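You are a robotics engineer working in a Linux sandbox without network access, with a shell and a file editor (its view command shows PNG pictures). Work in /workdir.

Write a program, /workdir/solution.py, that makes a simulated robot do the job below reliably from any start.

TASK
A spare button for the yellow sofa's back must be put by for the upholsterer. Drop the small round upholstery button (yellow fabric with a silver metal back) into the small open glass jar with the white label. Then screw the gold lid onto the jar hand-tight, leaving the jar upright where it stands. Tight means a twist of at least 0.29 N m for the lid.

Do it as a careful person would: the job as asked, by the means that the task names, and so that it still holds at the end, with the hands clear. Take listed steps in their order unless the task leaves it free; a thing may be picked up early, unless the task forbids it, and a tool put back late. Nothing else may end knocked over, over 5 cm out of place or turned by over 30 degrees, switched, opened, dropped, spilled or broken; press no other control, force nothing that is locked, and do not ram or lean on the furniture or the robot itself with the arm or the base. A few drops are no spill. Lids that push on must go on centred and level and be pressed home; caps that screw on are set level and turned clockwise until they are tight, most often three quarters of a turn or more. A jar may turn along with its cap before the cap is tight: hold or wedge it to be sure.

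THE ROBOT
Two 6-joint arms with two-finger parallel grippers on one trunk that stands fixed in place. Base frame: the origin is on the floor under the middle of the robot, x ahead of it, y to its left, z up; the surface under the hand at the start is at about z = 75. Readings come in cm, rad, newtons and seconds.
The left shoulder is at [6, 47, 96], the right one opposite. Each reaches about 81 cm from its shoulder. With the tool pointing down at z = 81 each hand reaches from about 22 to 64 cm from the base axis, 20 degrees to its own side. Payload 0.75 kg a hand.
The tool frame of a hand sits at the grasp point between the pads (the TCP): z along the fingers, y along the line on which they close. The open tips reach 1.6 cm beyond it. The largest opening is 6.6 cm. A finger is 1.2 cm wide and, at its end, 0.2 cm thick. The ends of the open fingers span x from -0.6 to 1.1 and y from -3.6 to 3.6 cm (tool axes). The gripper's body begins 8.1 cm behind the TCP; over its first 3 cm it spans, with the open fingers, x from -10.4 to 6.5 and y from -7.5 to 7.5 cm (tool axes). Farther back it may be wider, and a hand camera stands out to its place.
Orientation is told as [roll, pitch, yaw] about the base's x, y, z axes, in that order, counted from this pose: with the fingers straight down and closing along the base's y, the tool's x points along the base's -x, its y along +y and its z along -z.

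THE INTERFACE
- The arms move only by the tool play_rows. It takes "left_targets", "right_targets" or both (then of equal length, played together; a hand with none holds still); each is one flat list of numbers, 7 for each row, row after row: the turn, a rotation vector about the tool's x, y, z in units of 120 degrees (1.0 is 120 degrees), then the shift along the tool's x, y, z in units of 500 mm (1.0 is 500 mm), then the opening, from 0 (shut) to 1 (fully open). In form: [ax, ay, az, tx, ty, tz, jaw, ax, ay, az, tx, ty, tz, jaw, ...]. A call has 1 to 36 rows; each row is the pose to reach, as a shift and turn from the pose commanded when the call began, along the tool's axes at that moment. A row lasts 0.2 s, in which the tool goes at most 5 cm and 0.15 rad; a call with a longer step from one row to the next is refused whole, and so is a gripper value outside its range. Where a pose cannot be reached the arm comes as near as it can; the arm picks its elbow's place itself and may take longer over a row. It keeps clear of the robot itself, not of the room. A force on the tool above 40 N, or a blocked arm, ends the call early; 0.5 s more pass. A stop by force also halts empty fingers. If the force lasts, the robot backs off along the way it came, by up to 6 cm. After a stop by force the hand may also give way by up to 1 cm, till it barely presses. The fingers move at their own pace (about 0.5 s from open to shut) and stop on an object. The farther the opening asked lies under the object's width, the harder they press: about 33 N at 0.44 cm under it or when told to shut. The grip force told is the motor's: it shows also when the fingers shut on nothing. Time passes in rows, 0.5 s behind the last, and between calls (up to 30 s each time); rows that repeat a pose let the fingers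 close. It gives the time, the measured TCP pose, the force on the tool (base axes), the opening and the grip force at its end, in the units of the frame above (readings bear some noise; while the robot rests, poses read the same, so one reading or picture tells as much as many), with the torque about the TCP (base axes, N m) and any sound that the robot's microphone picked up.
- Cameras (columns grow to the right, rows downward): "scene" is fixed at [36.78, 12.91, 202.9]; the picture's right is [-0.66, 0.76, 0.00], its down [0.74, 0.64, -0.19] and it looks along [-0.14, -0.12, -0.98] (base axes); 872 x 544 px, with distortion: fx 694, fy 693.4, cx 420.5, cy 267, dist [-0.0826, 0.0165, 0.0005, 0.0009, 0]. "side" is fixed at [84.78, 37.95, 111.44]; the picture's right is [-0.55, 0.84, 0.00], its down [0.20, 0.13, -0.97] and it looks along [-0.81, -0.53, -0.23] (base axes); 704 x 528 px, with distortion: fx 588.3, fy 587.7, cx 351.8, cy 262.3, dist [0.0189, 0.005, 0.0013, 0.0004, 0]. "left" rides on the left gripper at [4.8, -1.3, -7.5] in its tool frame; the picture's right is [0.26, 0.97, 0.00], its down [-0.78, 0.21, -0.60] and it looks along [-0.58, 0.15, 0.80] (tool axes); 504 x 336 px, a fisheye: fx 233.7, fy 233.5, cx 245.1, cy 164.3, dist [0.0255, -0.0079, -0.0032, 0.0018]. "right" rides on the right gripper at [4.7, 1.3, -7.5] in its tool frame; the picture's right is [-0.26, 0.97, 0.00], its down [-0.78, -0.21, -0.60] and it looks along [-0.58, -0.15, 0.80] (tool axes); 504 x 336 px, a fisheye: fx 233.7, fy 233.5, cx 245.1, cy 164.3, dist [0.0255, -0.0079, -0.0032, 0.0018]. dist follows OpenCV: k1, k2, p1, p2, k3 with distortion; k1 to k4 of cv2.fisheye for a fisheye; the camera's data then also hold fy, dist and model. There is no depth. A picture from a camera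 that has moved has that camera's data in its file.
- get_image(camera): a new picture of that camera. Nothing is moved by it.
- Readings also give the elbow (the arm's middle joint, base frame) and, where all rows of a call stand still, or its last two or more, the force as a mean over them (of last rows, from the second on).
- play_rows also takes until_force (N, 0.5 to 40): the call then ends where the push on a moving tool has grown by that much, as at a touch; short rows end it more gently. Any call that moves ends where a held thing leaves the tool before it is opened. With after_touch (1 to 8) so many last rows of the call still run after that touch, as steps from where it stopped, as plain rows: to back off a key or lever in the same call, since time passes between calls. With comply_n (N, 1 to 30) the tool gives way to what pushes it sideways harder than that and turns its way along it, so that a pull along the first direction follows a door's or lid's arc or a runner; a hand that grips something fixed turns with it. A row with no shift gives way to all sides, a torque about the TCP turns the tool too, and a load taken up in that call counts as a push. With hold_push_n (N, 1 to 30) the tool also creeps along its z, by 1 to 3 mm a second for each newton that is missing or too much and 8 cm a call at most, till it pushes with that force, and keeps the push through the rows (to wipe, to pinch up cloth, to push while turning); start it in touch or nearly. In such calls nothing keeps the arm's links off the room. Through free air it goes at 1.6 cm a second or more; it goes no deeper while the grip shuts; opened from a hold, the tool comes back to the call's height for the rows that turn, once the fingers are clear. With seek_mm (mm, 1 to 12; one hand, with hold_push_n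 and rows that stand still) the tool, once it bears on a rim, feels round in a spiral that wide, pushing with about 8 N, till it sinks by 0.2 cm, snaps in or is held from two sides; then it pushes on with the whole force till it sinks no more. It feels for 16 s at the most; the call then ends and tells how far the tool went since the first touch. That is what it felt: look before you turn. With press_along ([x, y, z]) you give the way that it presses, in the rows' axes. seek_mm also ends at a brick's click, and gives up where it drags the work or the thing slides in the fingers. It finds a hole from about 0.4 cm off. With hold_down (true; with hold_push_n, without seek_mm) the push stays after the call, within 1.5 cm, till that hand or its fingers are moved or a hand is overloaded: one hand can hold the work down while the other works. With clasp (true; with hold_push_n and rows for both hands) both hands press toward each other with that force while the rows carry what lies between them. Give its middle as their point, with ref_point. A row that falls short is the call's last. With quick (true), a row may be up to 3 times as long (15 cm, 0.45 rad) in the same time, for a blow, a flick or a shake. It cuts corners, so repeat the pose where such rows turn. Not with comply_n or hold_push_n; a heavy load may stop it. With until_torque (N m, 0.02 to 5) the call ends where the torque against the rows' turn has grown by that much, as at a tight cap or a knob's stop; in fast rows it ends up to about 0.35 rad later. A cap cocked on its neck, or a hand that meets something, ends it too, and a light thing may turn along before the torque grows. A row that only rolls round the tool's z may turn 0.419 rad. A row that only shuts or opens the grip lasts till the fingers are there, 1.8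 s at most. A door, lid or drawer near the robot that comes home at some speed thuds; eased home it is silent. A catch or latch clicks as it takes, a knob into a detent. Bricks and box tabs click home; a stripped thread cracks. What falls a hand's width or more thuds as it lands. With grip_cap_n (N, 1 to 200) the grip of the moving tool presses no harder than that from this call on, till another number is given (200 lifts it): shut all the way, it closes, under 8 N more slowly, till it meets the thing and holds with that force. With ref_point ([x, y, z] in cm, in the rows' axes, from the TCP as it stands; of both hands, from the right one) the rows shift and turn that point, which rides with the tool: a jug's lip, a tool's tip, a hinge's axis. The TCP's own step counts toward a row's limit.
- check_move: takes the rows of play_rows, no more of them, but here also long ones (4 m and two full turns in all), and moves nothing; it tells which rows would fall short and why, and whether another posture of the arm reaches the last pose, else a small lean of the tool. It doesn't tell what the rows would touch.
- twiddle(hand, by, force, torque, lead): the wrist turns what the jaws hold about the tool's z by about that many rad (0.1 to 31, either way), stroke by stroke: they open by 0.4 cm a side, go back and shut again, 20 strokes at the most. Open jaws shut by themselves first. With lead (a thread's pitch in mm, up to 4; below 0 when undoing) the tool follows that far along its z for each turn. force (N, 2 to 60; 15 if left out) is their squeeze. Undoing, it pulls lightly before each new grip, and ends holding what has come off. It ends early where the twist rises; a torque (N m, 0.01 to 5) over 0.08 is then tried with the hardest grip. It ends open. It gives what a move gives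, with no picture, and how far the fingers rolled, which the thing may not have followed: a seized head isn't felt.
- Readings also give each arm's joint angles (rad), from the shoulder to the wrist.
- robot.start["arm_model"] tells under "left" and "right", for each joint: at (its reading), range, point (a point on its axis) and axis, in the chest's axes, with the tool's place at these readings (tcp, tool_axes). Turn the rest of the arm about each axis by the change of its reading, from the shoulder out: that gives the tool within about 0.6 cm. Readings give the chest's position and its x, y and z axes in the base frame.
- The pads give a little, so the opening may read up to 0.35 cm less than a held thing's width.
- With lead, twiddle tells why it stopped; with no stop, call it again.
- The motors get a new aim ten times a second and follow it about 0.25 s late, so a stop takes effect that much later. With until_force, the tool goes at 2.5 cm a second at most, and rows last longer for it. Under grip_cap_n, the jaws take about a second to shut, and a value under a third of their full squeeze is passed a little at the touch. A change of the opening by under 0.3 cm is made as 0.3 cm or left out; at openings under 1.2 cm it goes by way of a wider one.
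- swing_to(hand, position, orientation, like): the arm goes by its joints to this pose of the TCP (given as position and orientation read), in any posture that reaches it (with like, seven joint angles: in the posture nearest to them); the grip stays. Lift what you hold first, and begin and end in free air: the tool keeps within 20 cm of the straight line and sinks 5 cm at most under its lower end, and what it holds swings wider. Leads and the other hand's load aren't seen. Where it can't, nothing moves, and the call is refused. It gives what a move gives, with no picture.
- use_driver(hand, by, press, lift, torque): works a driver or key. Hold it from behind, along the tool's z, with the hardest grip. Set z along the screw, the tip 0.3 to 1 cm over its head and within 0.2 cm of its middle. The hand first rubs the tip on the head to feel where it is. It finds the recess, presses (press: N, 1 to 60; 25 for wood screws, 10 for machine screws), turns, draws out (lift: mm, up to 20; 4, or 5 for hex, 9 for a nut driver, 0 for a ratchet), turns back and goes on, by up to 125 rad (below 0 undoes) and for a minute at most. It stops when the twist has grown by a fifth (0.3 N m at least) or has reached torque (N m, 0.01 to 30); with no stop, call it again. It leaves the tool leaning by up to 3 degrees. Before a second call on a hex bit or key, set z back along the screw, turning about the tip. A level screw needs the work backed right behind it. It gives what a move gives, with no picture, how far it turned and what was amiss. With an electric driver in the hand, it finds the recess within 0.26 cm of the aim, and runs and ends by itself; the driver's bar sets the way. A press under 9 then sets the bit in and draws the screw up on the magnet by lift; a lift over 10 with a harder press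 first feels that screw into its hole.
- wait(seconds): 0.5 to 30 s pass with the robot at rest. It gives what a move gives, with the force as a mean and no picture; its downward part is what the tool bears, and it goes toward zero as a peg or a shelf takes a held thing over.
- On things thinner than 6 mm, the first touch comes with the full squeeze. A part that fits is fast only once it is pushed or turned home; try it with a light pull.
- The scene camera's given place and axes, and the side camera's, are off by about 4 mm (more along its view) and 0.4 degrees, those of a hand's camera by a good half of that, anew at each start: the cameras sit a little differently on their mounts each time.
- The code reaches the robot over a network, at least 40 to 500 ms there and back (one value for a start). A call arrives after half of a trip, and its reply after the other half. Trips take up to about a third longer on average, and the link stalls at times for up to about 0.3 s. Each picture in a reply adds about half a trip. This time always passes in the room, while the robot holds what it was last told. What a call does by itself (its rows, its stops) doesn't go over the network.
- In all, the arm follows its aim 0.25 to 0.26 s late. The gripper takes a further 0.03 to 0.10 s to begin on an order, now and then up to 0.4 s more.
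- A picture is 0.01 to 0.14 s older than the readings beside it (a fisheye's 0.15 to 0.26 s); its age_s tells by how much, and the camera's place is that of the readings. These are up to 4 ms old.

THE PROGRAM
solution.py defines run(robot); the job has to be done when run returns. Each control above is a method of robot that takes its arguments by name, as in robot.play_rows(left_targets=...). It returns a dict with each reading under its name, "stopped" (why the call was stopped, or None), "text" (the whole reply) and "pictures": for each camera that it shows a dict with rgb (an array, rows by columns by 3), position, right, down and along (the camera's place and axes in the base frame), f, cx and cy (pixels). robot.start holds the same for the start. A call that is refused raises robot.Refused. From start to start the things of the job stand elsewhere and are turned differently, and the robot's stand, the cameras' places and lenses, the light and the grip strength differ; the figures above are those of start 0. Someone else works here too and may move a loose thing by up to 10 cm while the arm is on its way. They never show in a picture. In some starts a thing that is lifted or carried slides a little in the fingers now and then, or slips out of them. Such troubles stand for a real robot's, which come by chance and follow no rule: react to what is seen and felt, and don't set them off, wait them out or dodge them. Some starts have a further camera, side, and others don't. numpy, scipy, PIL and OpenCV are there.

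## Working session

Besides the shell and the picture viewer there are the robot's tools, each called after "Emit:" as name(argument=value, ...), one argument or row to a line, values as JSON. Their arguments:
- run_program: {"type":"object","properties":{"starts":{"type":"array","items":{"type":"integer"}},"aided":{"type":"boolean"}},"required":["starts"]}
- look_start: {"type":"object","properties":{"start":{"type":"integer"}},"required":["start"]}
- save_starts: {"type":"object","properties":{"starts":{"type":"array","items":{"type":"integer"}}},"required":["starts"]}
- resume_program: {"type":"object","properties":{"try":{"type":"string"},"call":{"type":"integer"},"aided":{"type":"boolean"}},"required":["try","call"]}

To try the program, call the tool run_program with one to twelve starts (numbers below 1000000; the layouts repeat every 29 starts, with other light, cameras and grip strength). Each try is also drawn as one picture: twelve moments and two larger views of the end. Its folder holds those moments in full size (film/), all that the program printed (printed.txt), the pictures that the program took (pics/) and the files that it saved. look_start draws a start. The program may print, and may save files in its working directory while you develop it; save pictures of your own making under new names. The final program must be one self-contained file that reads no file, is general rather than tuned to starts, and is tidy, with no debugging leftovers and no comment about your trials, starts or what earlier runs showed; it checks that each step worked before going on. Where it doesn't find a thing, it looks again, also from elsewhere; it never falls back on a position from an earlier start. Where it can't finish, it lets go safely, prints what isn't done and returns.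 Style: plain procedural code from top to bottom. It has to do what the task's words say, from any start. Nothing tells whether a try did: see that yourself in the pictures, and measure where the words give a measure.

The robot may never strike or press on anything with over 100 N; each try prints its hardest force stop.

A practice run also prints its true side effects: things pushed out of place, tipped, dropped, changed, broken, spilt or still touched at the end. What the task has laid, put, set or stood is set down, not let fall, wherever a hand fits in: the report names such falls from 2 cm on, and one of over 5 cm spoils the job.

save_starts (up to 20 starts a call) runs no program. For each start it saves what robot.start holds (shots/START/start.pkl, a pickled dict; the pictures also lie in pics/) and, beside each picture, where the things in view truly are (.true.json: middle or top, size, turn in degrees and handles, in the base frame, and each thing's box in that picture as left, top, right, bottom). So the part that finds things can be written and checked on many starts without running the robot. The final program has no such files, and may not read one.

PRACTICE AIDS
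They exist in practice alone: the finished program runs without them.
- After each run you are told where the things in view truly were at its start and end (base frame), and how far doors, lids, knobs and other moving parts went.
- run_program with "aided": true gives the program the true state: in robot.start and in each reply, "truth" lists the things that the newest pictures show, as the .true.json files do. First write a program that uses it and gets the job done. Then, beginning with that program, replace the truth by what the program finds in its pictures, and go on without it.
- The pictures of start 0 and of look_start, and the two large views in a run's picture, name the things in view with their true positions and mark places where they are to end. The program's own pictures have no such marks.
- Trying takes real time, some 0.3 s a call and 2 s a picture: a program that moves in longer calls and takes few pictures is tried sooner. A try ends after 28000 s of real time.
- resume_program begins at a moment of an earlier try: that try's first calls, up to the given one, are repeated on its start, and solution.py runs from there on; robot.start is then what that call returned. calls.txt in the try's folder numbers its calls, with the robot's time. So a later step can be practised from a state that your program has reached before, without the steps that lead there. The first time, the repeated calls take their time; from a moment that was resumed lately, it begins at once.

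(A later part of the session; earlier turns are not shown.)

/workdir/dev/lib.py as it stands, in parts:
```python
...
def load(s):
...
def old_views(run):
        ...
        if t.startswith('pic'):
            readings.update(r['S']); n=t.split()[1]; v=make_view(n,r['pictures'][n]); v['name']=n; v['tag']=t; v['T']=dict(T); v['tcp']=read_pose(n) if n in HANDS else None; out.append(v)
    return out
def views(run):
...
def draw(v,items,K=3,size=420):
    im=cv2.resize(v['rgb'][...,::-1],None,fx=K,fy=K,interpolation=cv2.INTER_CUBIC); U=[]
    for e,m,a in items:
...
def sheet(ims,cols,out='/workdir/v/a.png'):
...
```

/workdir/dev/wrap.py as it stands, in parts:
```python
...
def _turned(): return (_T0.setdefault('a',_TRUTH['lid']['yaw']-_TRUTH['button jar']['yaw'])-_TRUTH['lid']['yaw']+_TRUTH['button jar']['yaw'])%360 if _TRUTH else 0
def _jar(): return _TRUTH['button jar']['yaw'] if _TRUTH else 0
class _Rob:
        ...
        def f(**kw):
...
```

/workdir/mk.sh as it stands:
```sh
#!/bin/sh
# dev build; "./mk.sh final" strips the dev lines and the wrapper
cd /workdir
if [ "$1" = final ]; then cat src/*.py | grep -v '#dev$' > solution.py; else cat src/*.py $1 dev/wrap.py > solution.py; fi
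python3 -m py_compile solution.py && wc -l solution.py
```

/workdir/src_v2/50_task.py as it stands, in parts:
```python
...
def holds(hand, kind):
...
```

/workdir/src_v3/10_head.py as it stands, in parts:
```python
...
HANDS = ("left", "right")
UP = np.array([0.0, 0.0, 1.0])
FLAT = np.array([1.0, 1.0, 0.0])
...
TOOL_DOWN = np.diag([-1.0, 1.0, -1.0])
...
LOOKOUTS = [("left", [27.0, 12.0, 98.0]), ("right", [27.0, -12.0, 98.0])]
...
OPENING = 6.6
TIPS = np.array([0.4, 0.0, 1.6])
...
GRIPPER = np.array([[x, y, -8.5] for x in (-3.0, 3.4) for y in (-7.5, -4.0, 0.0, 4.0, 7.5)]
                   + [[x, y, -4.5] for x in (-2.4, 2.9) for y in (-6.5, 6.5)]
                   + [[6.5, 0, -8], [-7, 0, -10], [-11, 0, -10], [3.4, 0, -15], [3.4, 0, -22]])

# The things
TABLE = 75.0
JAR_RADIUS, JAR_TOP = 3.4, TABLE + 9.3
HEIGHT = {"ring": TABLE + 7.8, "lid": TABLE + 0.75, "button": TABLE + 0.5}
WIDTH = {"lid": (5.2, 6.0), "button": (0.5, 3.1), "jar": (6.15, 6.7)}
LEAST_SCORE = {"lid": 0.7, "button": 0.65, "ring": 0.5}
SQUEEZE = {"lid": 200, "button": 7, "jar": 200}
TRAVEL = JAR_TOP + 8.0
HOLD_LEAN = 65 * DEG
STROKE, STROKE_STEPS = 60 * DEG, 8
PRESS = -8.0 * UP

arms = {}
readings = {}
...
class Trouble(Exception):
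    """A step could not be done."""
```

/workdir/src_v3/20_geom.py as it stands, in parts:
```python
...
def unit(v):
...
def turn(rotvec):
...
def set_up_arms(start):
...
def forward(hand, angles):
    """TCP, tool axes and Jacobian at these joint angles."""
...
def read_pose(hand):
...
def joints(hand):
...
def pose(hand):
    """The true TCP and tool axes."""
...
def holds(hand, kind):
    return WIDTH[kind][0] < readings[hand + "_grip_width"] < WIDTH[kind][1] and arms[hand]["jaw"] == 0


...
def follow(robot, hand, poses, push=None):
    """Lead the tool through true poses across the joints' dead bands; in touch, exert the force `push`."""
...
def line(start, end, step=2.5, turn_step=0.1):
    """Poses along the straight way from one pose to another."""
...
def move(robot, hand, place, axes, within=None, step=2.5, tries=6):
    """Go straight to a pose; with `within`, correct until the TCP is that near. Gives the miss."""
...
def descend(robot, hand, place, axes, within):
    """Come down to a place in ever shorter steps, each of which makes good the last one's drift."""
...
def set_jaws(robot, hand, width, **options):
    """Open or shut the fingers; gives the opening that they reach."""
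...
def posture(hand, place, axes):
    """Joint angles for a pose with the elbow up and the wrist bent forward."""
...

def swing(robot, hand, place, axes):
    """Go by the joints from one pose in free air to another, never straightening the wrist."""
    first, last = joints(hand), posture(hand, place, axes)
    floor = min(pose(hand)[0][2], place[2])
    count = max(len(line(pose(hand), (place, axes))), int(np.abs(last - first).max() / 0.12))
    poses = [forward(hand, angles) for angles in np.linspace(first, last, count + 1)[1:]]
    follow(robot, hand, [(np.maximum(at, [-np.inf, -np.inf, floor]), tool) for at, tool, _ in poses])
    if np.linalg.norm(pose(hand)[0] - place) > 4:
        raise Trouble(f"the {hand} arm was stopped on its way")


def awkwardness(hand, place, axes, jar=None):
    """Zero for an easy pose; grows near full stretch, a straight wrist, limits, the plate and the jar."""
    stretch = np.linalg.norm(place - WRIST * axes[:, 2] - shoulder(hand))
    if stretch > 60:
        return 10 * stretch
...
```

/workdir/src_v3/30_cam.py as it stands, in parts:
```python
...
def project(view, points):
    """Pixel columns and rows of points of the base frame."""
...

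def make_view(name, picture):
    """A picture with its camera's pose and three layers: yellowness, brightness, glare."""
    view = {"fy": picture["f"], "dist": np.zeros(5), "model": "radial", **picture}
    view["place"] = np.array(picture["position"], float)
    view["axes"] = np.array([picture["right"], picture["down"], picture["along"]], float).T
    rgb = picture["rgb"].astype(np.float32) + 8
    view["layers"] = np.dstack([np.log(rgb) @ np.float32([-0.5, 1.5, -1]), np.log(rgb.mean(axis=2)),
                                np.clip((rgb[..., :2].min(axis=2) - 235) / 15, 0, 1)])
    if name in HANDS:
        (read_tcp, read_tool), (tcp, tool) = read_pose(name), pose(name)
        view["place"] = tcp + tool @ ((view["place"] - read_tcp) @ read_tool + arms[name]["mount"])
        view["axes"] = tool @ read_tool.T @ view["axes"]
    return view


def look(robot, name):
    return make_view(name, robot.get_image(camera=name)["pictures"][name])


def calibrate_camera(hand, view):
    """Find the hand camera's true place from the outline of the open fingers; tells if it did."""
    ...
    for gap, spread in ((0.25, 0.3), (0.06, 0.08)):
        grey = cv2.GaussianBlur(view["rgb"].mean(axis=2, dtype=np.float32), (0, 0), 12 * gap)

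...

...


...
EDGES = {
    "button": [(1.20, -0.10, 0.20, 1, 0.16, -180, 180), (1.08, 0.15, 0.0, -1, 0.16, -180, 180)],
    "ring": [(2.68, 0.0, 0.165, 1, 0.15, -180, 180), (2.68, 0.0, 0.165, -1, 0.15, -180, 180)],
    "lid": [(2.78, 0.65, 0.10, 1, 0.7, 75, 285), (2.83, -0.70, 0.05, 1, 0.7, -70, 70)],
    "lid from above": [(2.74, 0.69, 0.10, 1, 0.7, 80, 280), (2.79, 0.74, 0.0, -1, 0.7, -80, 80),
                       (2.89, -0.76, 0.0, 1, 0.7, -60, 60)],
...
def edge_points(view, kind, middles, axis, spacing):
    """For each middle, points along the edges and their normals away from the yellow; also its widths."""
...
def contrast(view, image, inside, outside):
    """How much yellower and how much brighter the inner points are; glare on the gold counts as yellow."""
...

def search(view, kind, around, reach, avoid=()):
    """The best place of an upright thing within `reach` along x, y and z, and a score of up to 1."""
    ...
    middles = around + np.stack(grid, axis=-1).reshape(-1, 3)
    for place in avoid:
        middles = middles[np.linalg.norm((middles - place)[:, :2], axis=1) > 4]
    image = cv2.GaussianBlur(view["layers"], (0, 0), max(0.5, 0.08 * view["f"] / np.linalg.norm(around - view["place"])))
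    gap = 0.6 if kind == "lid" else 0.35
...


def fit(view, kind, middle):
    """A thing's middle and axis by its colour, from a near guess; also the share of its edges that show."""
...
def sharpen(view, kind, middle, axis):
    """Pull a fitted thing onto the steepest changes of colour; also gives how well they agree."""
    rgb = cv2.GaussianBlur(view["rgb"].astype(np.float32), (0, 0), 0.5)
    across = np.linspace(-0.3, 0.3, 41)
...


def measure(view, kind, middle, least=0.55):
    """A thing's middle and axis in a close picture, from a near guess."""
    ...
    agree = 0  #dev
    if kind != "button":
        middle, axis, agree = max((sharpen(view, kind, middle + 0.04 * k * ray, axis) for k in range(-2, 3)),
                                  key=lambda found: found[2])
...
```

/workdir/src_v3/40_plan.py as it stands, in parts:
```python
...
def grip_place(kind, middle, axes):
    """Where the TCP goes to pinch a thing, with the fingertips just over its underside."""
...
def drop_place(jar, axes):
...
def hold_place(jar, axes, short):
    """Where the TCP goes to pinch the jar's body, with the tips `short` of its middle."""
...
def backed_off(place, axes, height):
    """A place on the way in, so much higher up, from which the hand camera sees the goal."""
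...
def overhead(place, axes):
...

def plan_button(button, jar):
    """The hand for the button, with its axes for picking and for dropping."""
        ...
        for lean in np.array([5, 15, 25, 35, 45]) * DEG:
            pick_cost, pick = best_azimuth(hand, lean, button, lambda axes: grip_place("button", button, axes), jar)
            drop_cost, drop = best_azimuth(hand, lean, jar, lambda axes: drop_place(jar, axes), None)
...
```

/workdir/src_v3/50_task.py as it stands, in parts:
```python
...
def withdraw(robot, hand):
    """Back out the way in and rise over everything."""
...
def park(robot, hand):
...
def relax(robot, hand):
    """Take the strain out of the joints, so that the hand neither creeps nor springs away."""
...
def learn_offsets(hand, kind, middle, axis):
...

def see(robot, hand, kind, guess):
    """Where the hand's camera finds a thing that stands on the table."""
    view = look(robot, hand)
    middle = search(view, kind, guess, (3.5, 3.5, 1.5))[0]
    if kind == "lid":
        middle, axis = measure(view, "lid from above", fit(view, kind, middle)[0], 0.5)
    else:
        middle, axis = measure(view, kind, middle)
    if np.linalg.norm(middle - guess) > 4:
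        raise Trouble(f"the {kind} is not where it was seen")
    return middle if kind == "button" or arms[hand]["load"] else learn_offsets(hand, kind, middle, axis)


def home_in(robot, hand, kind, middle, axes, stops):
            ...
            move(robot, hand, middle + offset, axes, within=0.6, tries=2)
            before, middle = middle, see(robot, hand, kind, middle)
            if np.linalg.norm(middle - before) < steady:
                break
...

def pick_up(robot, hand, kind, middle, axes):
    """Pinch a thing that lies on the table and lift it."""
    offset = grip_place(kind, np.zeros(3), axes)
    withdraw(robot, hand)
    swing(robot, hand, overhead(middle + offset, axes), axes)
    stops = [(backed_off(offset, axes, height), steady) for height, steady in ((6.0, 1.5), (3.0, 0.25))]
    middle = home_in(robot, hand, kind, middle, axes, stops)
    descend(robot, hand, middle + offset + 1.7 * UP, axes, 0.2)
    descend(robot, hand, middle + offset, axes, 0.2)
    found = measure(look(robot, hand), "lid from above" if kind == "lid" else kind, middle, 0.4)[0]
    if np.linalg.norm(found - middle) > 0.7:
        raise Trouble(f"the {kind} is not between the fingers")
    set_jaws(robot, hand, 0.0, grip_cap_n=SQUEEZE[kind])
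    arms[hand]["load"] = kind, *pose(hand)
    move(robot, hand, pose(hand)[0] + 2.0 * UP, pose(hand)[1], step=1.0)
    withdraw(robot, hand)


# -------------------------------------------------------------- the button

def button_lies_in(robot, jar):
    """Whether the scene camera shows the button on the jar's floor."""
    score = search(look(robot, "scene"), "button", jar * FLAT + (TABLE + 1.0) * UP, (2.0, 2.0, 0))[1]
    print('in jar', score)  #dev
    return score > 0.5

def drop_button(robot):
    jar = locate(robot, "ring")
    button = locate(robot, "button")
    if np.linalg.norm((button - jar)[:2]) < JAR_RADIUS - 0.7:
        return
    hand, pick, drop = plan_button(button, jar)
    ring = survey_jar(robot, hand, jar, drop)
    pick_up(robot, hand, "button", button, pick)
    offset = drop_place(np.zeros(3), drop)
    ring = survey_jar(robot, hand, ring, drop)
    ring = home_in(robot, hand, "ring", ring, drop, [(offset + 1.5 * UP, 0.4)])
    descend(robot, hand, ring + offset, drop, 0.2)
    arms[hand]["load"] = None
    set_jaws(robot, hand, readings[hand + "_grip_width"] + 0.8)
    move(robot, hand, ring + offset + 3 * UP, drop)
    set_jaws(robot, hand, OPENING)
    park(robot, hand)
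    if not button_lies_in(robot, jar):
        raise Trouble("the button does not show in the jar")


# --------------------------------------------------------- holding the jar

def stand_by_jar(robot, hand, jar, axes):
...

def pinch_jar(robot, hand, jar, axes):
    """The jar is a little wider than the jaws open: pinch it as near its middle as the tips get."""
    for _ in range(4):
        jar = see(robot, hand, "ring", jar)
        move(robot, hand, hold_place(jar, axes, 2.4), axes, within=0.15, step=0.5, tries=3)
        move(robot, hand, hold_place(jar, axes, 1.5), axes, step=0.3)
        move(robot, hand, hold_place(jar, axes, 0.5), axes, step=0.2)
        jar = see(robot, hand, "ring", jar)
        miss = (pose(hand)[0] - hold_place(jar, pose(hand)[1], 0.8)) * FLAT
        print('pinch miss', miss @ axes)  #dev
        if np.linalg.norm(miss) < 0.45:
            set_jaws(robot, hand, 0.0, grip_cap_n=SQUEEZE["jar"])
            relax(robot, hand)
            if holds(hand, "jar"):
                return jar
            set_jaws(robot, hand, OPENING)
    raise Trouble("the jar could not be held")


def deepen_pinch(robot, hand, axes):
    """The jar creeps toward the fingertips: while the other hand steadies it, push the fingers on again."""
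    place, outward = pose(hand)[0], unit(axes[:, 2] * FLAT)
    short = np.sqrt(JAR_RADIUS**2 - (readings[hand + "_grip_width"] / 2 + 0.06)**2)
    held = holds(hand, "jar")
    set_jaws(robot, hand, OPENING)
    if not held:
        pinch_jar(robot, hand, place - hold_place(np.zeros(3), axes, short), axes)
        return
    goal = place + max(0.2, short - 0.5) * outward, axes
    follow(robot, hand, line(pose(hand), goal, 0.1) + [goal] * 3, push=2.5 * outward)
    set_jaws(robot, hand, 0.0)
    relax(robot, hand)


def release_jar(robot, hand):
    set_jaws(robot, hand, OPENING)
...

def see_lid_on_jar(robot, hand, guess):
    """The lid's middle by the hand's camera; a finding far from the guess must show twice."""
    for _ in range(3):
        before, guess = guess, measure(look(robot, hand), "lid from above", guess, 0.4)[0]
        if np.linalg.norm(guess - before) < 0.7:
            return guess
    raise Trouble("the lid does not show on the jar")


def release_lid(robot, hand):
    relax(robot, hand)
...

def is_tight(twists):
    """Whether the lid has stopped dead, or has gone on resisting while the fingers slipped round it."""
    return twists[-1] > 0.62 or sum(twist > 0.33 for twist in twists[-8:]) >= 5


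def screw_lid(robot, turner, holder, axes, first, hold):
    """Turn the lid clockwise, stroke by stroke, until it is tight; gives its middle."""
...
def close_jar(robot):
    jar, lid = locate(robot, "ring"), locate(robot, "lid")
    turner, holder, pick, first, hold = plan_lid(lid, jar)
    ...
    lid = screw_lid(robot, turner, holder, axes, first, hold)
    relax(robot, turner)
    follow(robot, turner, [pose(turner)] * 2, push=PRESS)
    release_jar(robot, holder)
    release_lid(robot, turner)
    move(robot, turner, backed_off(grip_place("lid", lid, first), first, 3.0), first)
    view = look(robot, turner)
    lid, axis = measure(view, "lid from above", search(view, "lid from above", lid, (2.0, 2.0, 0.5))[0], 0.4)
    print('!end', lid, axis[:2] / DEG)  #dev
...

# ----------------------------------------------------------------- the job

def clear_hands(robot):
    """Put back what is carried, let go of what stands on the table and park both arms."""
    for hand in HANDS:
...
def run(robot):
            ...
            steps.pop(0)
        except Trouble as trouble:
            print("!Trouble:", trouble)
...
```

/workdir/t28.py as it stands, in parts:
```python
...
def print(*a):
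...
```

View /workdir/v/a.png

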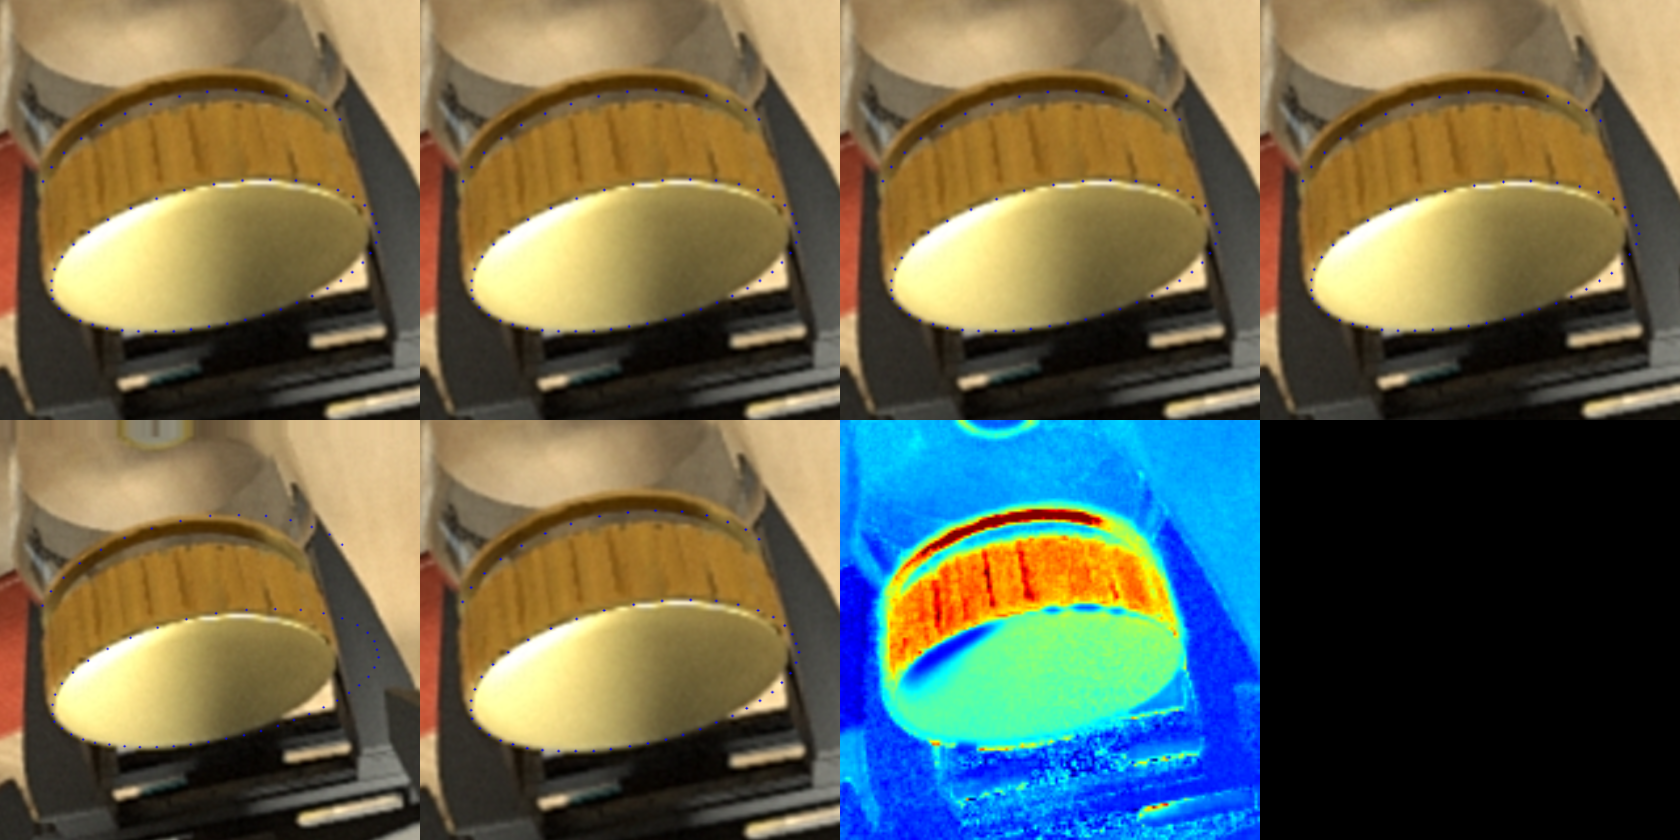

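```bash
cd /workdir && cat > t41.py <<'E'
exec(open('t40.py').read().split('def m2')[0])
top=EDGES['lid from above'][:2]
EDGES['a']=top
EDGES['b']=top+[(2.87,h,0.0,1,0.7,a,a+16) for h in (-0.3,0.2) for a in (-86,70)]
def m2(view,kind,guess):
    middle,axis,seen=fit(view,kind,guess); ray=middle-view['place']
    return max([sharpen(view,kind,middle+0.04*k*ray,axis) for k in range(-2,3)],key=lambda f:f[2])+(seen,)
def job(run):
    rng=np.random.default_rng(1); o=run
    C=[c for c in cases(run) if not(run=='021_start8' and c[0]>180)]
    for K in 'ab':
        R=[];S=[];Q=[]
        for n,v,mid,g in C:
            ref=mid if not(run=='021_start8' and n>=167) else np.array([53.25,0.85,84.19])
            r=[m2(v,K,ref+rng.normal(size=3)*0.25) for k in range(3)]
            P=np.array([x[0] for x in r]); R.append(np.linalg.norm(P-P.mean(0),axis=1).max()); Q+=[x[2:] for x in r]
            ray=unit(ref-v['place']); S.append((P.mean(0)-ref)@ray)
        o+=f'\n  {K} spread {max(R):.2f} along {np.array(S)} agree,seen {np.min(Q,0)}'
    return o
cv2.setNumThreads(1)
runs=['020_start1','020_start6']+[f'021_start{i}' for i in (0,2,3,4,5,8)]
with Pool(2) as p:
    for o in p.map(job,runs): print(o)
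E
OMP_NUM_THREADS=1 python3 t41.py
```

```text
020_start1
  a spread 0.00 along [-0.67 -0.08  0.39  0.26  0.19  0.21  0.26] agree,seen [0.39 0.81]
  b spread 0.29 along [-0.08 -0.09  0.36  0.23  0.22  0.21  0.19] agree,seen [0.37 0.84]
020_start6
  a spread 0.49 along [-0.57 -0.7  -0.28 -0.36 -0.34 -0.29 -0.1 ] agree,seen [0.28 0.82]
  b spread 0.50 along [-0.2  -0.5  -0.64 -0.68 -0.25 -0.24  0.24] agree,seen [0.28 0.85]
021_start0
  a spread 0.00 along [0.15 0.77 0.39 0.22 0.21 0.19 0.21] agree,seen [0.45 0.86]
  b spread 0.00 along [-0.03  0.29 -0.09  0.09 -0.34 -0.36  0.15] agree,seen [0.41 0.89]
021_start2
  a spread 0.01 along [0.06 0.18 0.23 0.18 0.16 0.21 0.19] agree,seen [0.43 0.83]
  b spread 0.00 along [ 0.02  0.07  0.3  -0.13  0.07  0.16  0.13] agree,seen [0.41 0.85]
021_start3
  a spread 0.00 along [ 0.04  0.05  0.01 -0.09  0.07  0.09  0.19] agree,seen [0.5  0.89]
  b spread 0.00 along [-0.    0.01 -0.06 -0.2  -0.03  0.04  0.19] agree,seen [0.49 0.91]
021_start4
  a spread 0.00 along [ 0.02 -0.04 -0.05  0.03  0.05  0.03] agree,seen [0.57 0.96]
  b spread 0.00 along [ 0.03 -0.07 -0.11 -0.04  0.    0.07] agree,seen [0.54 0.91]
021_start5
  a spread 0.00 along [0.03 0.03 0.05 0.1  0.22 0.1  0.09 0.18] agree,seen [0.57 0.9 ]
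  b spread 0.00 along [-0.    0.07  0.09  0.06  0.17  0.13  0.13  0.16] agree,seen [0.52 0.91]
021_start8
  a spread 0.00 along [ 0.    0.11 -0.03 -0.05  0.19] agree,seen [0.5  0.93]
  b spread 0.00 along [-0.05 -0.04 -0.22 -0.19  0.03] agree,seen [0.48 0.91]
```

```bash
cd /workdir && python3 - <<'E'
import pickle,re,glob,numpy as np
L=pickle.load(open('runs/021_start9/log.pkl','rb')); print(repr(L[22][2]['stopped']))
for d in sorted(glob.glob('runs/02[01]*')):
    T=open(d+'/out.txt').read().split('\n'); M=[]
    for a,b in zip(T,T[1:]):
        if b.startswith('X '): M.append(np.array(a.split('miss [')[1].rstrip(']').split(),float))
    if M:
        M=np.array(M); print(d,'z',np.sort(M[:,2])[:6],'xy',np.sort(-np.linalg.norm(M[:,:2],axis=1))[:4].round(2))
import json
for s in range(29):
    T={}
    for f in glob.glob(f'shots/{s}/pics/*.true.json'):
        for t in json.load(open(f))['things']: T[t['name']]=t
    c=lambda n:np.array(T[n]['centre'][:2]) if n in T else np.full(2,np.nan)
    print(s,*[k[0]+str(c(n).round().astype(int)).replace('  ',' ') for k,n in zip('ujlL',('upholstery button','button jar','lid','spare sofa leg'))],[int(np.linalg.norm(c(n)-c('spare sofa leg'))) for n in ('upholstery button','button jar','lid')],end=' | ' if s%2==0 else '\n')
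E
```

```text
'stopped in row 4 (right hand): the held thing left the tool; the commanded pose is now the measured one'
runs/020_start1 z [-0.53 -0.36 -0.23 -0.2  -0.16 -0.12] xy [-0.33 -0.3  -0.28 -0.26]
runs/020_start6 z [-0.01  0.    0.   -0.    0.01  0.01] xy [-0.34 -0.3  -0.3  -0.29]
runs/021_start0 z [-0.12 -0.1  -0.09 -0.09 -0.08 -0.08] xy [-0.47 -0.43 -0.38 -0.34]
runs/021_start2 z [-0.32 -0.3  -0.26 -0.22 -0.19 -0.08] xy [-0.4  -0.34 -0.32 -0.28]
runs/021_start3 z [-0.22 -0.21 -0.19 -0.18 -0.18 -0.18] xy [-0.37 -0.26 -0.24 -0.19]
runs/021_start4 z [-0.2  -0.2  -0.2  -0.19 -0.19 -0.19] xy [-0.36 -0.31 -0.28 -0.26]
runs/021_start5 z [-1.51 -1.49 -1.48 -1.41 -1.36 -1.36] xy [-1.25 -1.05 -0.73 -0.67]
runs/021_start8 z [-0.13 -0.12 -0.11 -0.11 -0.1  -0.1 ] xy [-0.2  -0.17 -0.15 -0.14]
0 u[34 15] j[36 2] l[ 35 -17] L[ 60 -11] [36, 27, 25] | 1 u[48 15] j[28 4] l[ 35 -12] L[60 -6] [24, 33, 25]
2 u[47 2] j[36 1] l[ 40 -12] L[65 -6] [19, 30, 25] | 3 u[51 8] j[37 10] l[ 40 -12] L[65 -6] [19, 32, 25]
4 u[44 10] j[39 -5] l[ 30 -12] L[55 -6] [19, 15, 25] | 5 u[50 3] j[33 -8] l[ 40 -17] L[ 65 -11] [20, 32, 25]
6 u[36 11] j[26 0] l[ 47 -12] L[61 10] [24, 36, 25] | 7 u[44 8] j[32 7] l[ 40 -12] L[65 -6] [25, 35, 25]
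8 u[32 17] j[52 4] l[ 40 -12] L[65 -6] [40, 15, 25] | 9 u[30 -2] j[46 -8] l[ 35 -17] L[ 60 -11] [30, 14, 25]
10 u[38 16] j[27 -1] l[ 35 -12] L[60 -6] [31, 33, 25] | 11 u[26 4] j[ 46 -13] l[ 35 -17] L[ 60 -11] [36, 14, 25]
12 u[30 8] j[33 -2] l[ 40 -17] L[ 65 -11] [39, 32, 25] | 13 u[47 20] j[44 -8] l[ 35 -12] L[60 -6] [28, 15, 25]
14 u[35 18] j[41 5] l[ 35 -12] L[60 -6] [34, 22, 25] | 15 u[37 6] j[46 2] l[ 40 -12] L[65 -6] [29, 20, 25]
16 u[38 26] j[41 9] l[30 -7] L[55 -1] [32, 16, 25] | 17 u[30 -1] j[43 0] l[ 35 -12] L[60 -6] [30, 17, 25]
18 u[46 7] j[41 -5] l[ 35 -17] L[ 60 -11] [22, 20, 25] | 19 u[36 -8] j[ 46 -12] l[ 35 -17] L[ 60 -11] [23, 14, 25]
20 u[33 12] j[49 -2] l[ 40 -17] L[ 65 -11] [39, 18, 25] | 21 u[39 13] j[39 -2] l[ 35 -12] L[60 -6] [28, 21, 25]
22 u[46 5] j[46 -4] l[ 35 -12] L[60 -6] [17, 14, 25] | 23 u[48 15] j[41 2] l[ 35 -17] L[ 60 -11] [28, 23, 25]
24 u[30 9] j[29 -3] l[ 35 -17] L[ 60 -11] [36, 32, 25] | 25 u[34 19] j[39 -1] l[ 35 -12] L[60 -6] [35, 21, 25]
26 u[38 11] j[35 2] l[ 35 -12] L[60 -6] [28, 26, 25] | 27 u[23 1] j[43 0] l[ 30 -17] L[ 55 -11] [34, 16, 25]
28 u[42 -1] j[35 -3] l[ 35 -17] L[ 60 -11] [20, 26, 25] | 
```

```bash
cd /workdir && cat > ed.py <<'E'
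def sub(f,a,b):
    import glob
    p=glob.glob(f'/workdir/src/{f}*')[0]; s=open(p).read(); assert s.count(a)==1,(f,a[:60],s.count(a)); open(p,'w').write(s.replace(a,b))
def fn(f,name,new):
    import glob,re
    p=glob.glob(f'/workdir/src/{f}*')[0]; s=open(p).read()
    m=re.search(rf'^def {name}\(.*?(?=\n\n\n|\n*\Z)',s,re.S|re.M); assert m,name
    open(p,'w').write(s[:m.start()]+new.strip('\n')+s[m.end():] if new.strip() else s[:m.start()]+s[m.end()+3:])
E
python3 - <<'E'
from ed import *
sub('10','''HEIGHT = {"ring": TABLE + 7.8, "lid": TABLE + 0.75, "button": TABLE + 0.5}
WIDTH = {"lid": (5.2, 6.0), "button": (0.5, 3.1), "jar": (6.15, 6.7)}
LEAST_SCORE = {"lid": 0.7, "button": 0.65, "ring": 0.5}
SQUEEZE = {"lid": 200, "button": 7, "jar": 200}
''','''HEIGHT = {"ring": TABLE + 7.8, "lid": TABLE + 0.75, "lid's top": TABLE + 9.1,
          "button": TABLE + 0.5, "dome": TABLE + 0.9}
WIDTH = {"lid": (5.2, 6.0), "button": (0.7, 3.1), "dome": (0.7, 3.1), "jar": (6.2, 6.7)}
LEAST_SCORE = {"lid": 0.7, "button": 0.65, "dome": 0.85, "ring": 0.5}
FIRM, GENTLE = 200, 8
JAR_PINCH = 6.1
''')
sub('10','PRESS = -8.0 * UP','PRESS = -6.5 * UP')
sub('10','# The things\n','# The things. The jar shows by the gold ring round its neck; "dome" is the button lying face up.\n')
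sub('10','''                   + [[x, y, -4.5] for x in (-2.4, 2.9) for y in (-6.5, 6.5)]
''','''                   + [[x, y, -4.5] for x in (-2.4, 2.9) for y in (-6.5, 6.5)] + [[0, -4, 0], [0, 4, 0]]
''')
sub('20','arms[hand]["jaw"] == 0','arms[hand]["jaw"] < 1')
sub('30','''    "ring": [''','''    "dome": [(1.10, 0.0, 0.25, 1, 0.5, -180, 180)],
    "ring": [''')
sub('30','''    "lid from above": [(2.74''','''    "lid's top": [(2.74, 0.69, 0.10, 1, 0.7, 80, 280), (2.79, 0.74, 0.0, -1, 0.7, -80, 80)],
    "lid from above": [(2.74''')
fn('30','make_view','''
def make_view(name, picture):
    """A picture with its camera's pose and three layers: yellowness, brightness, glare."""
    view = {"fy": picture["f"], "dist": np.zeros(5), "model": "radial", **picture}
    view["place"] = np.array(picture["position"], float)
    view["axes"] = np.array([picture["right"], picture["down"], picture["along"]], float).T
    view["rgb"] = rgb = picture["rgb"].astype(np.float32, order="C") + 8
    if name in HANDS:
        (read_tcp, read_tool), (tcp, tool) = read_pose(name), pose(name)
        view["place"] = tcp + tool @ ((view["place"] - read_tcp) @ read_tool + arms[name]["mount"])
        view["axes"] = tool @ read_tool.T @ view["axes"]
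        if arms[name]["load"]:
            # Blank out the carried button, whose rim looks like the jar's ring.
            tips = tcp + tool @ TIPS
            radius = 1.7 * view["f"] / np.linalg.norm(tips - view["place"])
            cv2.circle(rgb, [int(v) for v in project(view, tips)], int(radius), (np.nan,) * 3, -1)
    view["layers"] = np.dstack([np.log(rgb) @ np.float32([-0.5, 1.5, -1]), np.log(rgb.mean(axis=2)),
                                np.clip((rgb[..., :2].min(axis=2) - 235) / 15, 0, 1)])
    return view
''')
sub('30','view["rgb"].mean(axis=2, dtype=np.float32)','view["rgb"].mean(axis=2)')
sub('30','view["rgb"].astype(np.float32), (0, 0), 0.5','view["rgb"], (0, 0), 0.5')
sub('30',', reach, avoid=()):',', reach):')
sub('30','''    for place in avoid:
        middles = middles[np.linalg.norm((middles - place)[:, :2], axis=1) > 4]
''','')
E
cat > t39.py <<'E'
exec(open('dev/lib.py').read())
V=views('021_start9')
for i in (84,86,89):
    print(i,search(V[i],'dome',np.array([39.0,0.0,HEIGHT['dome']]),(20,38,0)))
R=[]
for s in range(40):
    d,T=load(s); set_up_arms(d); v=make_view('scene',d['pictures']['scene'])
    u=np.array(T['upholstery button']['centre']); own=search(v,'dome',u*FLAT+HEIGHT['dome']*UP,(1,1,0))[1]
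    c=[int(x) for x in project(v,u)]; cv2.circle(v['layers'],c,14,(np.nan,)*3,-1)
    p,sc=search(v,'dome',np.array([39.0,0.0,HEIGHT['dome']]),(20,38,0))
    j=np.array(T['button jar']['centre']); inj=[search(v,k,j*FLAT+76.2*UP,(2,2,0))[1] for k in('dome','button')]
    R.append([own,sc,*inj])
print((np.sort(R,0).T*100).astype(int))
E
python3 t39.py
```

```text
84 (array([32.75, -7.75, 75.9 ]), np.float32(1.0))
86 (array([31.5 , -6.25, 75.9 ]), np.float32(1.0))
89 (array([32.5 , -7.75, 75.9 ]), np.float32(1.0))
[[ 17  25  25  33  33  35  36  36  36  39  39  39  40  42  44  46  47  48  53  56  59  60  62  62  63  66  68  70  71  73  78  79  80  81  82  85  86  88  88  89]
 [ 41  42  43  50  60  62  65  65  66  67  68  68  69  69  69  70  71  71  72  73  73  73  74  74  75  76  76  77  77  78  78  78  79  79  84  86  91  93  97 100]
 [ 18  19  19  19  20  20  20  21  21  22  23  23  24  24  24  24  24  25  25  25  25  25  26  27  27  27  27  27  28  28  28  28  29  29  34  35  35  37  41  43]
 [ 14  17  19  20  21  22  22  22  23  23  23  24  24  24  24  24  24  24  25  25  25  25  25  25  25  26  26  26  26  26  27  27  27  27  28  28  29  29  30  30]]
```

```bash
cd /workdir && cat > t39.py <<'E'
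exec(open('dev/lib.py').read())
def prof(v,p):
    image = cv2.GaussianBlur(v["layers"], (0, 0),.5)
    pts,n,w=edge_points(v,'dome',p[None],UP,10)
    return np.percentile(contrast(v,image,pts-.35*n,pts+.35*n)[0],[5,25,50,75])
def crop(v,p):
    c=[float(x) for x in project(v,p)]; return cv2.resize(cv2.getRectSubPix(np.clip(v['rgb']-8,0,255).astype(np.uint8)[...,::-1],(60,60),c),(240,240),interpolation=cv2.INTER_CUBIC)
V=views('021_start9'); ims=[]
for i in (84,86,89):
    p,sc=search(V[i],'dome',np.array([39.0,0.0,HEIGHT['dome']]),(20,38,0)); print(i,prof(V[i],p)); ims.append(crop(V[i],p))
for s in range(40):
    d,T=load(s); set_up_arms(d); v=make_view('scene',d['pictures']['scene'])
    u=np.array(T['upholstery button']['centre'])
    c=[int(x) for x in project(v,u)]; cv2.circle(v['layers'],c,14,(np.nan,)*3,-1)
    p,sc=search(v,'dome',np.array([39.0,0.0,HEIGHT['dome']]),(20,38,0))
    if sc>0.775: print(s,p,sc,prof(v,p)); ims.append(crop(v,p))
sheet(ims,7)
E
sed -i "s/im=cv2.resize(v\['rgb'\]\[...,::-1\]/im=cv2.resize(u8(v)/" dev/lib.py; echo "
def u8(v): return np.clip(np.nan_to_num(v['rgb'])-8,0,255).astype(np.uint8)[...,::-1].copy()" >> dev/lib.py; python3 t39.py
```

```text
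84 [0.34 0.47 0.58 0.61]
86 [0.37 0.42 0.5  0.58]
89 [0.44 0.47 0.52 0.59]
1 [55.5 12.5 75.9] 0.78407884 [0.   0.14 0.38 0.62]
8 [ 56.25 -19.    75.9 ] 0.77853966 [-0.02  0.19  0.86  1.26]
9 [56.  12.  75.9] 0.78304017 [0.01 0.19 0.39 0.56]
11 [55.25  7.25 75.9 ] 0.7945986 [0.   0.14 0.47 0.59]
16 [ 58.75 -35.    75.9 ] 1.0 [0.4  0.58 0.76 0.93]
17 [54.25 13.25 75.9 ] 0.7841404 [0.01 0.19 0.34 0.62]
18 [ 55.5 -35.5  75.9] 0.9717936 [0.18 0.31 0.79 1.07]
21 [56.  13.  75.9] 0.77802074 [0.01 0.14 0.48 0.62]
24 [ 52.75 -24.75  75.9 ] 0.84533715 [-0.04  0.32  0.39  0.63]
27 [51.25  7.5  75.9 ] 0.86944056 [0.05 0.26 0.41 0.6 ]
29 [ 53.5  -24.75  75.9 ] 0.91632015 [0.08 0.5  0.71 0.98]
33 [ 59.   -19.75  75.9 ] 0.9336869 [0.12 0.35 0.53 0.95]
38 [55.75  7.5  75.9 ] 0.79014087 [0.01 0.2  0.42 0.47]
```

View /workdir/v/a.png

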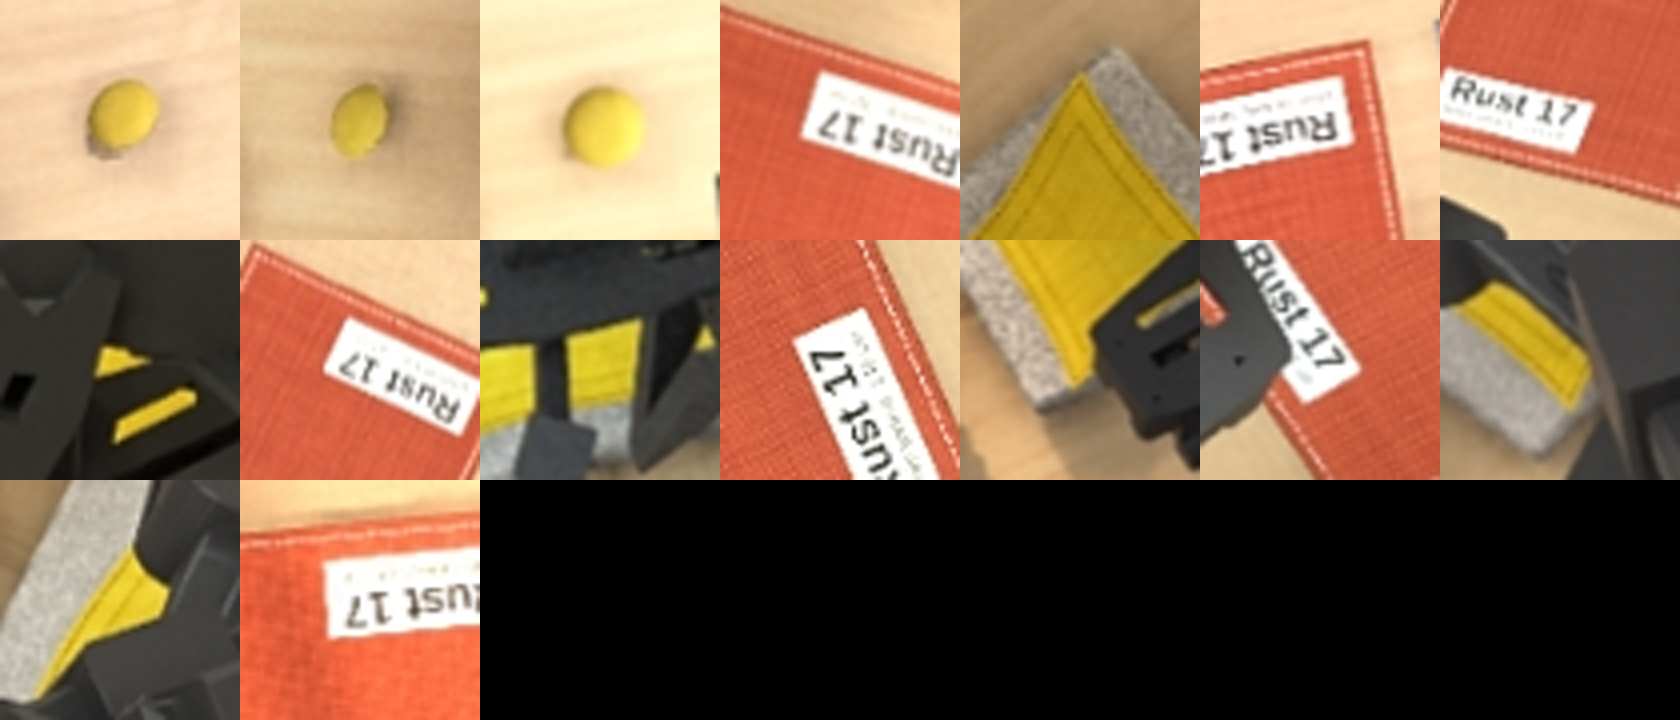

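```bash
cd /workdir && python3 - <<'E'
from ed import *
sub('10','"dome": 0.85','"dome": 0.9')
sub('30','''    if kind != "button":
        middle, axis, agree''','''    if kind == "dome":
        # It lies aslant, so its size tells little about how far off it is.
        middle, axis = middle + (HEIGHT[kind] - middle[2]) * ray / ray[2], UP
    elif kind != "button":
        middle, axis, agree''')
fn('20','swing','''
def swing(robot, hand, place, axes):
    """Go by the joints from one pose in free air to another, never straightening the wrist."""
    for _ in range(2):
        first, last = joints(hand), posture(hand, place, axes)
        floor = [-np.inf, -np.inf, min(pose(hand)[0][2], place[2])]
        count = max(len(line(pose(hand), (place, axes))), int(np.abs(last - first).max() / 0.12))
        poses = [forward(hand, angles) for angles in np.linspace(first, last, count + 1)[1:]]
        stopped = follow(robot, hand, [(np.maximum(at, floor), tool) for at, tool, _ in poses])
        if np.linalg.norm(pose(hand)[0] - place) < 4:
            return
        if stopped and "left the tool" not in stopped:
            break
    raise Trouble(f"the {hand} arm was stopped on its way")
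''')
fn('50','locate','''
def locate(robot, *kinds):
    """Where a thing lies, and as which kind it shows: by the scene camera, else by the hands' from above."""
    for camera, lookout in [("scene", None)] + LOOKOUTS:
        if lookout:
            swing(robot, camera, np.array(lookout), TOOL_DOWN)
        view = look(robot, camera)
        if lookout:
            park(robot, camera)
        for kind in kinds:
            place, score = search(view, kind, np.array([39.0, 0.0, HEIGHT[kind]]), (20, 38, 0))
            print('locate', kind, camera, place, score)  #dev
            if score > LEAST_SCORE[kind]:
                return place, kind
    raise Trouble(f"the {kinds[0]} is nowhere to be seen")
''')
fn('50','see','''
def see(robot, hand, kind, guess):
    """The middle and axis of a thing that stands on the table, by the hand's camera."""
    view = look(robot, hand)
    middle = search(view, kind, guess, (3.5, 3.5, 1.5))[0]
    if kind == "lid":
        middle, axis = measure(view, "lid from above", fit(view, kind, middle)[0], 0.5)
    else:
        middle, axis = measure(view, kind, middle)
    if np.linalg.norm(middle - guess) > 4:
        raise Trouble(f"the {kind} is not where it was seen")
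    return middle, axis
''')
sub('50','''            before, middle = middle, see(robot, hand, kind, middle)
''','''            before = middle
            middle, axis = see(robot, hand, kind, before)
            if kind in ("ring", "lid") and not arms[hand]["load"]:
                middle = learn_offsets(hand, kind, middle, axis)
''')
fn('50','pick_up','''
def pick_up(robot, hand, kind, middle, axes):
    """Pinch a thing that lies on the table and lift it."""
    offset = grip_place(kind, np.zeros(3), axes)
    withdraw(robot, hand)
    swing(robot, hand, overhead(middle + offset, axes), axes)
    stops = [(backed_off(offset, axes, height), steady) for height, steady in ((6.0, 1.5), (3.0, 0.25))]
    middle = home_in(robot, hand, kind, middle, axes, stops)
    set_jaws(robot, hand, min(OPENING, WIDTH[kind][1] + 1.3))
    descend(robot, hand, middle + offset + 1.7 * UP, axes, 0.2)
    descend(robot, hand, middle + offset, axes, 0.2)
    found = measure(look(robot, hand), "lid from above" if kind == "lid" else kind, middle, 0.4)[0]
    if np.linalg.norm(found - middle) > 0.7:
        raise Trouble(f"the {kind} is not between the fingers")
    if kind != "lid":
        # Only fingertips that touch the table get well round the button's low rim.
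        z0 = pose(hand)[0][2]  #dev
        follow(robot, hand, [pose(hand)] * 3, push=-3.0 * UP)
        print('touch', z0 - (middle + offset)[2], pose(hand)[0] - middle - offset)  #dev
    set_jaws(robot, hand, 0.0, grip_cap_n=FIRM if kind == "lid" else GENTLE)
    arms[hand]["load"] = kind, *pose(hand)
    move(robot, hand, pose(hand)[0] + 2.0 * UP, pose(hand)[1], step=1.0)
    withdraw(robot, hand)
''')
fn('50','button_lies_in','''
def button_lies_in(robot, camera, jar):
    """Whether this camera shows the button on the jar's floor, either way up."""
    view, floor = look(robot, camera), jar + (TABLE + 1.0 - HEIGHT["ring"]) * UP
    print('in jar', camera, *[search(view, kind, floor, (2.0, 2.0, 0))[1] for kind in ("dome", "button")])  #dev
    return any(search(view, kind, floor, (2.0, 2.0, 0))[1] > 0.8 * LEAST_SCORE[kind] for kind in ("button", "dome"))
''')
fn('50','drop_button','''
def drop_button(robot):
    jar = locate(robot, "ring")[0]
    button, kind = locate(robot, "button", "dome")
    if np.linalg.norm((button - jar)[:2]) < JAR_RADIUS - 0.7:
        return
    hand, pick, drop = plan_button(kind, button, jar)
    ring = survey_jar(robot, hand, jar, drop)
    pick_up(robot, hand, kind, button, pick)
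    offset = drop_place(np.zeros(3), drop)
    ring = survey_jar(robot, hand, ring, drop)
    ring = home_in(robot, hand, "ring", ring, drop, [(offset + 1.5 * UP, 0.4)])
    descend(robot, hand, ring + offset, drop, 0.2)
    arms[hand]["load"] = None
    set_jaws(robot, hand, readings[hand + "_grip_width"] + 0.8)
    move(robot, hand, ring + offset + 3 * UP, drop)
    set_jaws(robot, hand, OPENING)
    seen = button_lies_in(robot, hand, ring)
    park(robot, hand)
    button_lies_in(robot, "scene", jar)  #dev
    if not (seen or button_lies_in(robot, "scene", jar)):
        raise Trouble("the button does not show in the jar")
''')
sub('40','def plan_button(button, jar):','def plan_button(kind, button, jar):')
sub('40','grip_place("button", button, axes)','grip_place(kind, button, axes)')
fn('50','pinch_jar','''
def pinch_jar(robot, hand, jar, axes):
    """The jar is a little wider than the jaws open: pinch it as near its middle as the tips get."""
    jar = see(robot, hand, "ring", jar)[0]
    move(robot, hand, hold_place(jar, axes, 2.4), axes, within=0.15, step=0.5, tries=3)
    move(robot, hand, hold_place(jar, axes, 1.5), axes, step=0.3)
    for _ in range(4):
        move(robot, hand, hold_place(jar, axes, 0.5), axes, step=0.2)
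        set_jaws(robot, hand, JAR_PINCH, grip_cap_n=FIRM)
        relax(robot, hand)
        jar = see(robot, hand, "ring", jar)[0]
        print('pinch miss', (pose(hand)[0] - hold_place(jar, pose(hand)[1], 0.8)) * FLAT @ axes)  #dev
        if readings[hand + "_grip_width"] > 6.4:
            return jar
        set_jaws(robot, hand, OPENING)
    raise Trouble("the jar could not be held")
''')
fn('50','deepen_pinch','''
def deepen_pinch(robot, hand, axes):
    """Where the jar has crept toward the fingertips, push them on again; the other hand must steady it."""
    outward = unit(axes[:, 2] * FLAT)
    for least in (6.5, 6.4, 6.4):
        if readings[hand + "_grip_width"] > least:
            return
        short = np.sqrt(JAR_RADIUS**2 - (readings[hand + "_grip_width"] / 2 + 0.06)**2)
        goal = pose(hand)[0] + (short - 0.5) * outward, axes
        set_jaws(robot, hand, OPENING)
        follow(robot, hand, line(pose(hand), goal, 0.1) + [goal] * 3, push=2.5 * outward)
        set_jaws(robot, hand, JAR_PINCH)
        relax(robot, hand)
    if not holds(hand, "jar"):
        raise Trouble("the jar has slipped from the fingers")
''')
fn('50','see_lid_on_jar','''
def see_lid_on_jar(robot, hand, guess):
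    """The lid's middle by the hand's camera. Its size, its height and the guess vote on how far off it is."""
    view = look(robot, hand)
    ray = measure(view, "lid's top", guess, 0.5)[0] - view["place"]
    by_height = (HEIGHT["lid's top"] - view["place"][2]) / ray[2]
    by_guess = (guess - view["place"]) @ ray / (ray @ ray)
    print('votes', (np.array([by_height, by_guess]) - 1) * np.linalg.norm(ray))  #dev
    return view["place"] + np.median([1.0, by_height, by_guess]) * ray
''')
fn('50','is_tight','''
def is_tight(twists):
    """Whether the lid has stopped dead, or has gone on resisting with more than the twist asked for."""
    resisting = sum(twist > TIGHT + 0.04 for twist in twists[-5:])
    return resisting >= 3 or (resisting == 2 and twists[-1] > 2 * TIGHT)
''')
sub('10','PRESS = -6.5 * UP','PRESS = -6.5 * UP\nTIGHT = 0.29  # N m')
fn('50','screw_lid','''
def turn_stroke(robot, turner, holder, lid, axes, drag, twists):
    """Turn the lid clockwise in steps and note its twist, until a grip slides or it is tight; gives the torques."""
    place, width, torques = pose(turner)[0], readings[holder + "_grip_width"], []
    for step in range(STROKE_STEPS):
        turns = turn(np.outer(step + np.array([0.5, 1.0, 1.0]), -UP * STROKE / STROKE_STEPS))
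        poses = [(lid + rot @ (place - lid), rot @ axes) for rot in turns]
        if follow(robot, turner, poses, push=PRESS) or np.linalg.norm(pose(turner)[0] - poses[-1][0]) > 0.7:
            print('!slid', step, _turned(), pose(turner)[0] - poses[-1][0])  #dev
            break
        torques.append(readings[turner + "_torque"][2])
        twists.append(torques[-1] - drag[step])
        print('X', 0, step, _turned(), _jar(), torques[-1], round(twists[-1], 2), readings[holder + "_grip_width"])  #dev
        if is_tight(twists) or readings[holder + "_grip_width"] < width - 0.15:
            break
    print('stroke', width, readings[holder + "_grip_width"], _turned())  #dev
    return torques


def screw_lid(robot, turner, holder, axes, first, hold):
    """Turn the lid stroke by stroke until it is tight; gives its middle."""
    lid = pose(turner)[0] - grip_place("lid", np.zeros(3), first)
    lid = see_lid_on_jar(robot, turner, lid * FLAT + HEIGHT["lid's top"] * UP)
    free_strokes, twists = [], []
    for _ in range(12):
        follow(robot, turner, [pose(turner)] * 2, push=PRESS)
        deepen_pinch(robot, holder, hold)
        place, tool = pose(turner)
        # The arm's own friction shows in the torque: the first, free strokes tell how much.
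        drag = np.median(free_strokes[:3], axis=0) if free_strokes else np.full(STROKE_STEPS, 0.25)
        torques = turn_stroke(robot, turner, holder, lid, axes, drag, twists)
        if len(torques) == STROKE_STEPS:
            free_strokes.append(torques)
        relax(robot, turner)
        follow(robot, turner, [pose(turner)] * 2, push=PRESS)
        if not is_tight(twists):
            deepen_pinch(robot, holder, hold)
        lid[:2] = (pose(turner)[0] + pose(turner)[1] @ tool.T @ (lid - place))[:2]
        if is_tight(twists):
            print('!tight', _turned(), np.array(twists[-6:]))  #dev
            if len(twists) * STROKE / STROKE_STEPS < np.pi:
                raise Trouble("the lid jams before it is down")
            return lid
        lid, axes = regrip_lid(robot, turner, lid, first), first
    raise Trouble("the lid does not come tight")
''')
sub('50','''    jar, lid = locate(robot, "ring"), locate(robot, "lid")''','''    jar, lid = locate(robot, "ring")[0], locate(robot, "lid")[0]''')
s=open('src/50_task.py').read()
a=s.index('    relax(robot, turner)\n    follow(robot, turner, [pose(turner)] * 2, push=PRESS)\n    release_jar'); b=s.index('\n\n\n# ----------------------------------------------------------------- the job')
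s=s[:a]+'''    release_jar(robot, holder)
    release_lid(robot, turner)
    move(robot, turner, backed_off(grip_place("lid", lid, first), first, 3.0), first)
    if np.linalg.norm(see_lid_on_jar(robot, turner, lid) - lid) > 2.0:
        raise Trouble("the closed jar does not stand where it was let go")'''+s[b:]
s=s.replace('except Trouble as trouble','except (Trouble, robot.Refused) as trouble')
open('src/50_task.py','w').write(s)
E
./mk.sh
```

```text
1001 solution.py
```

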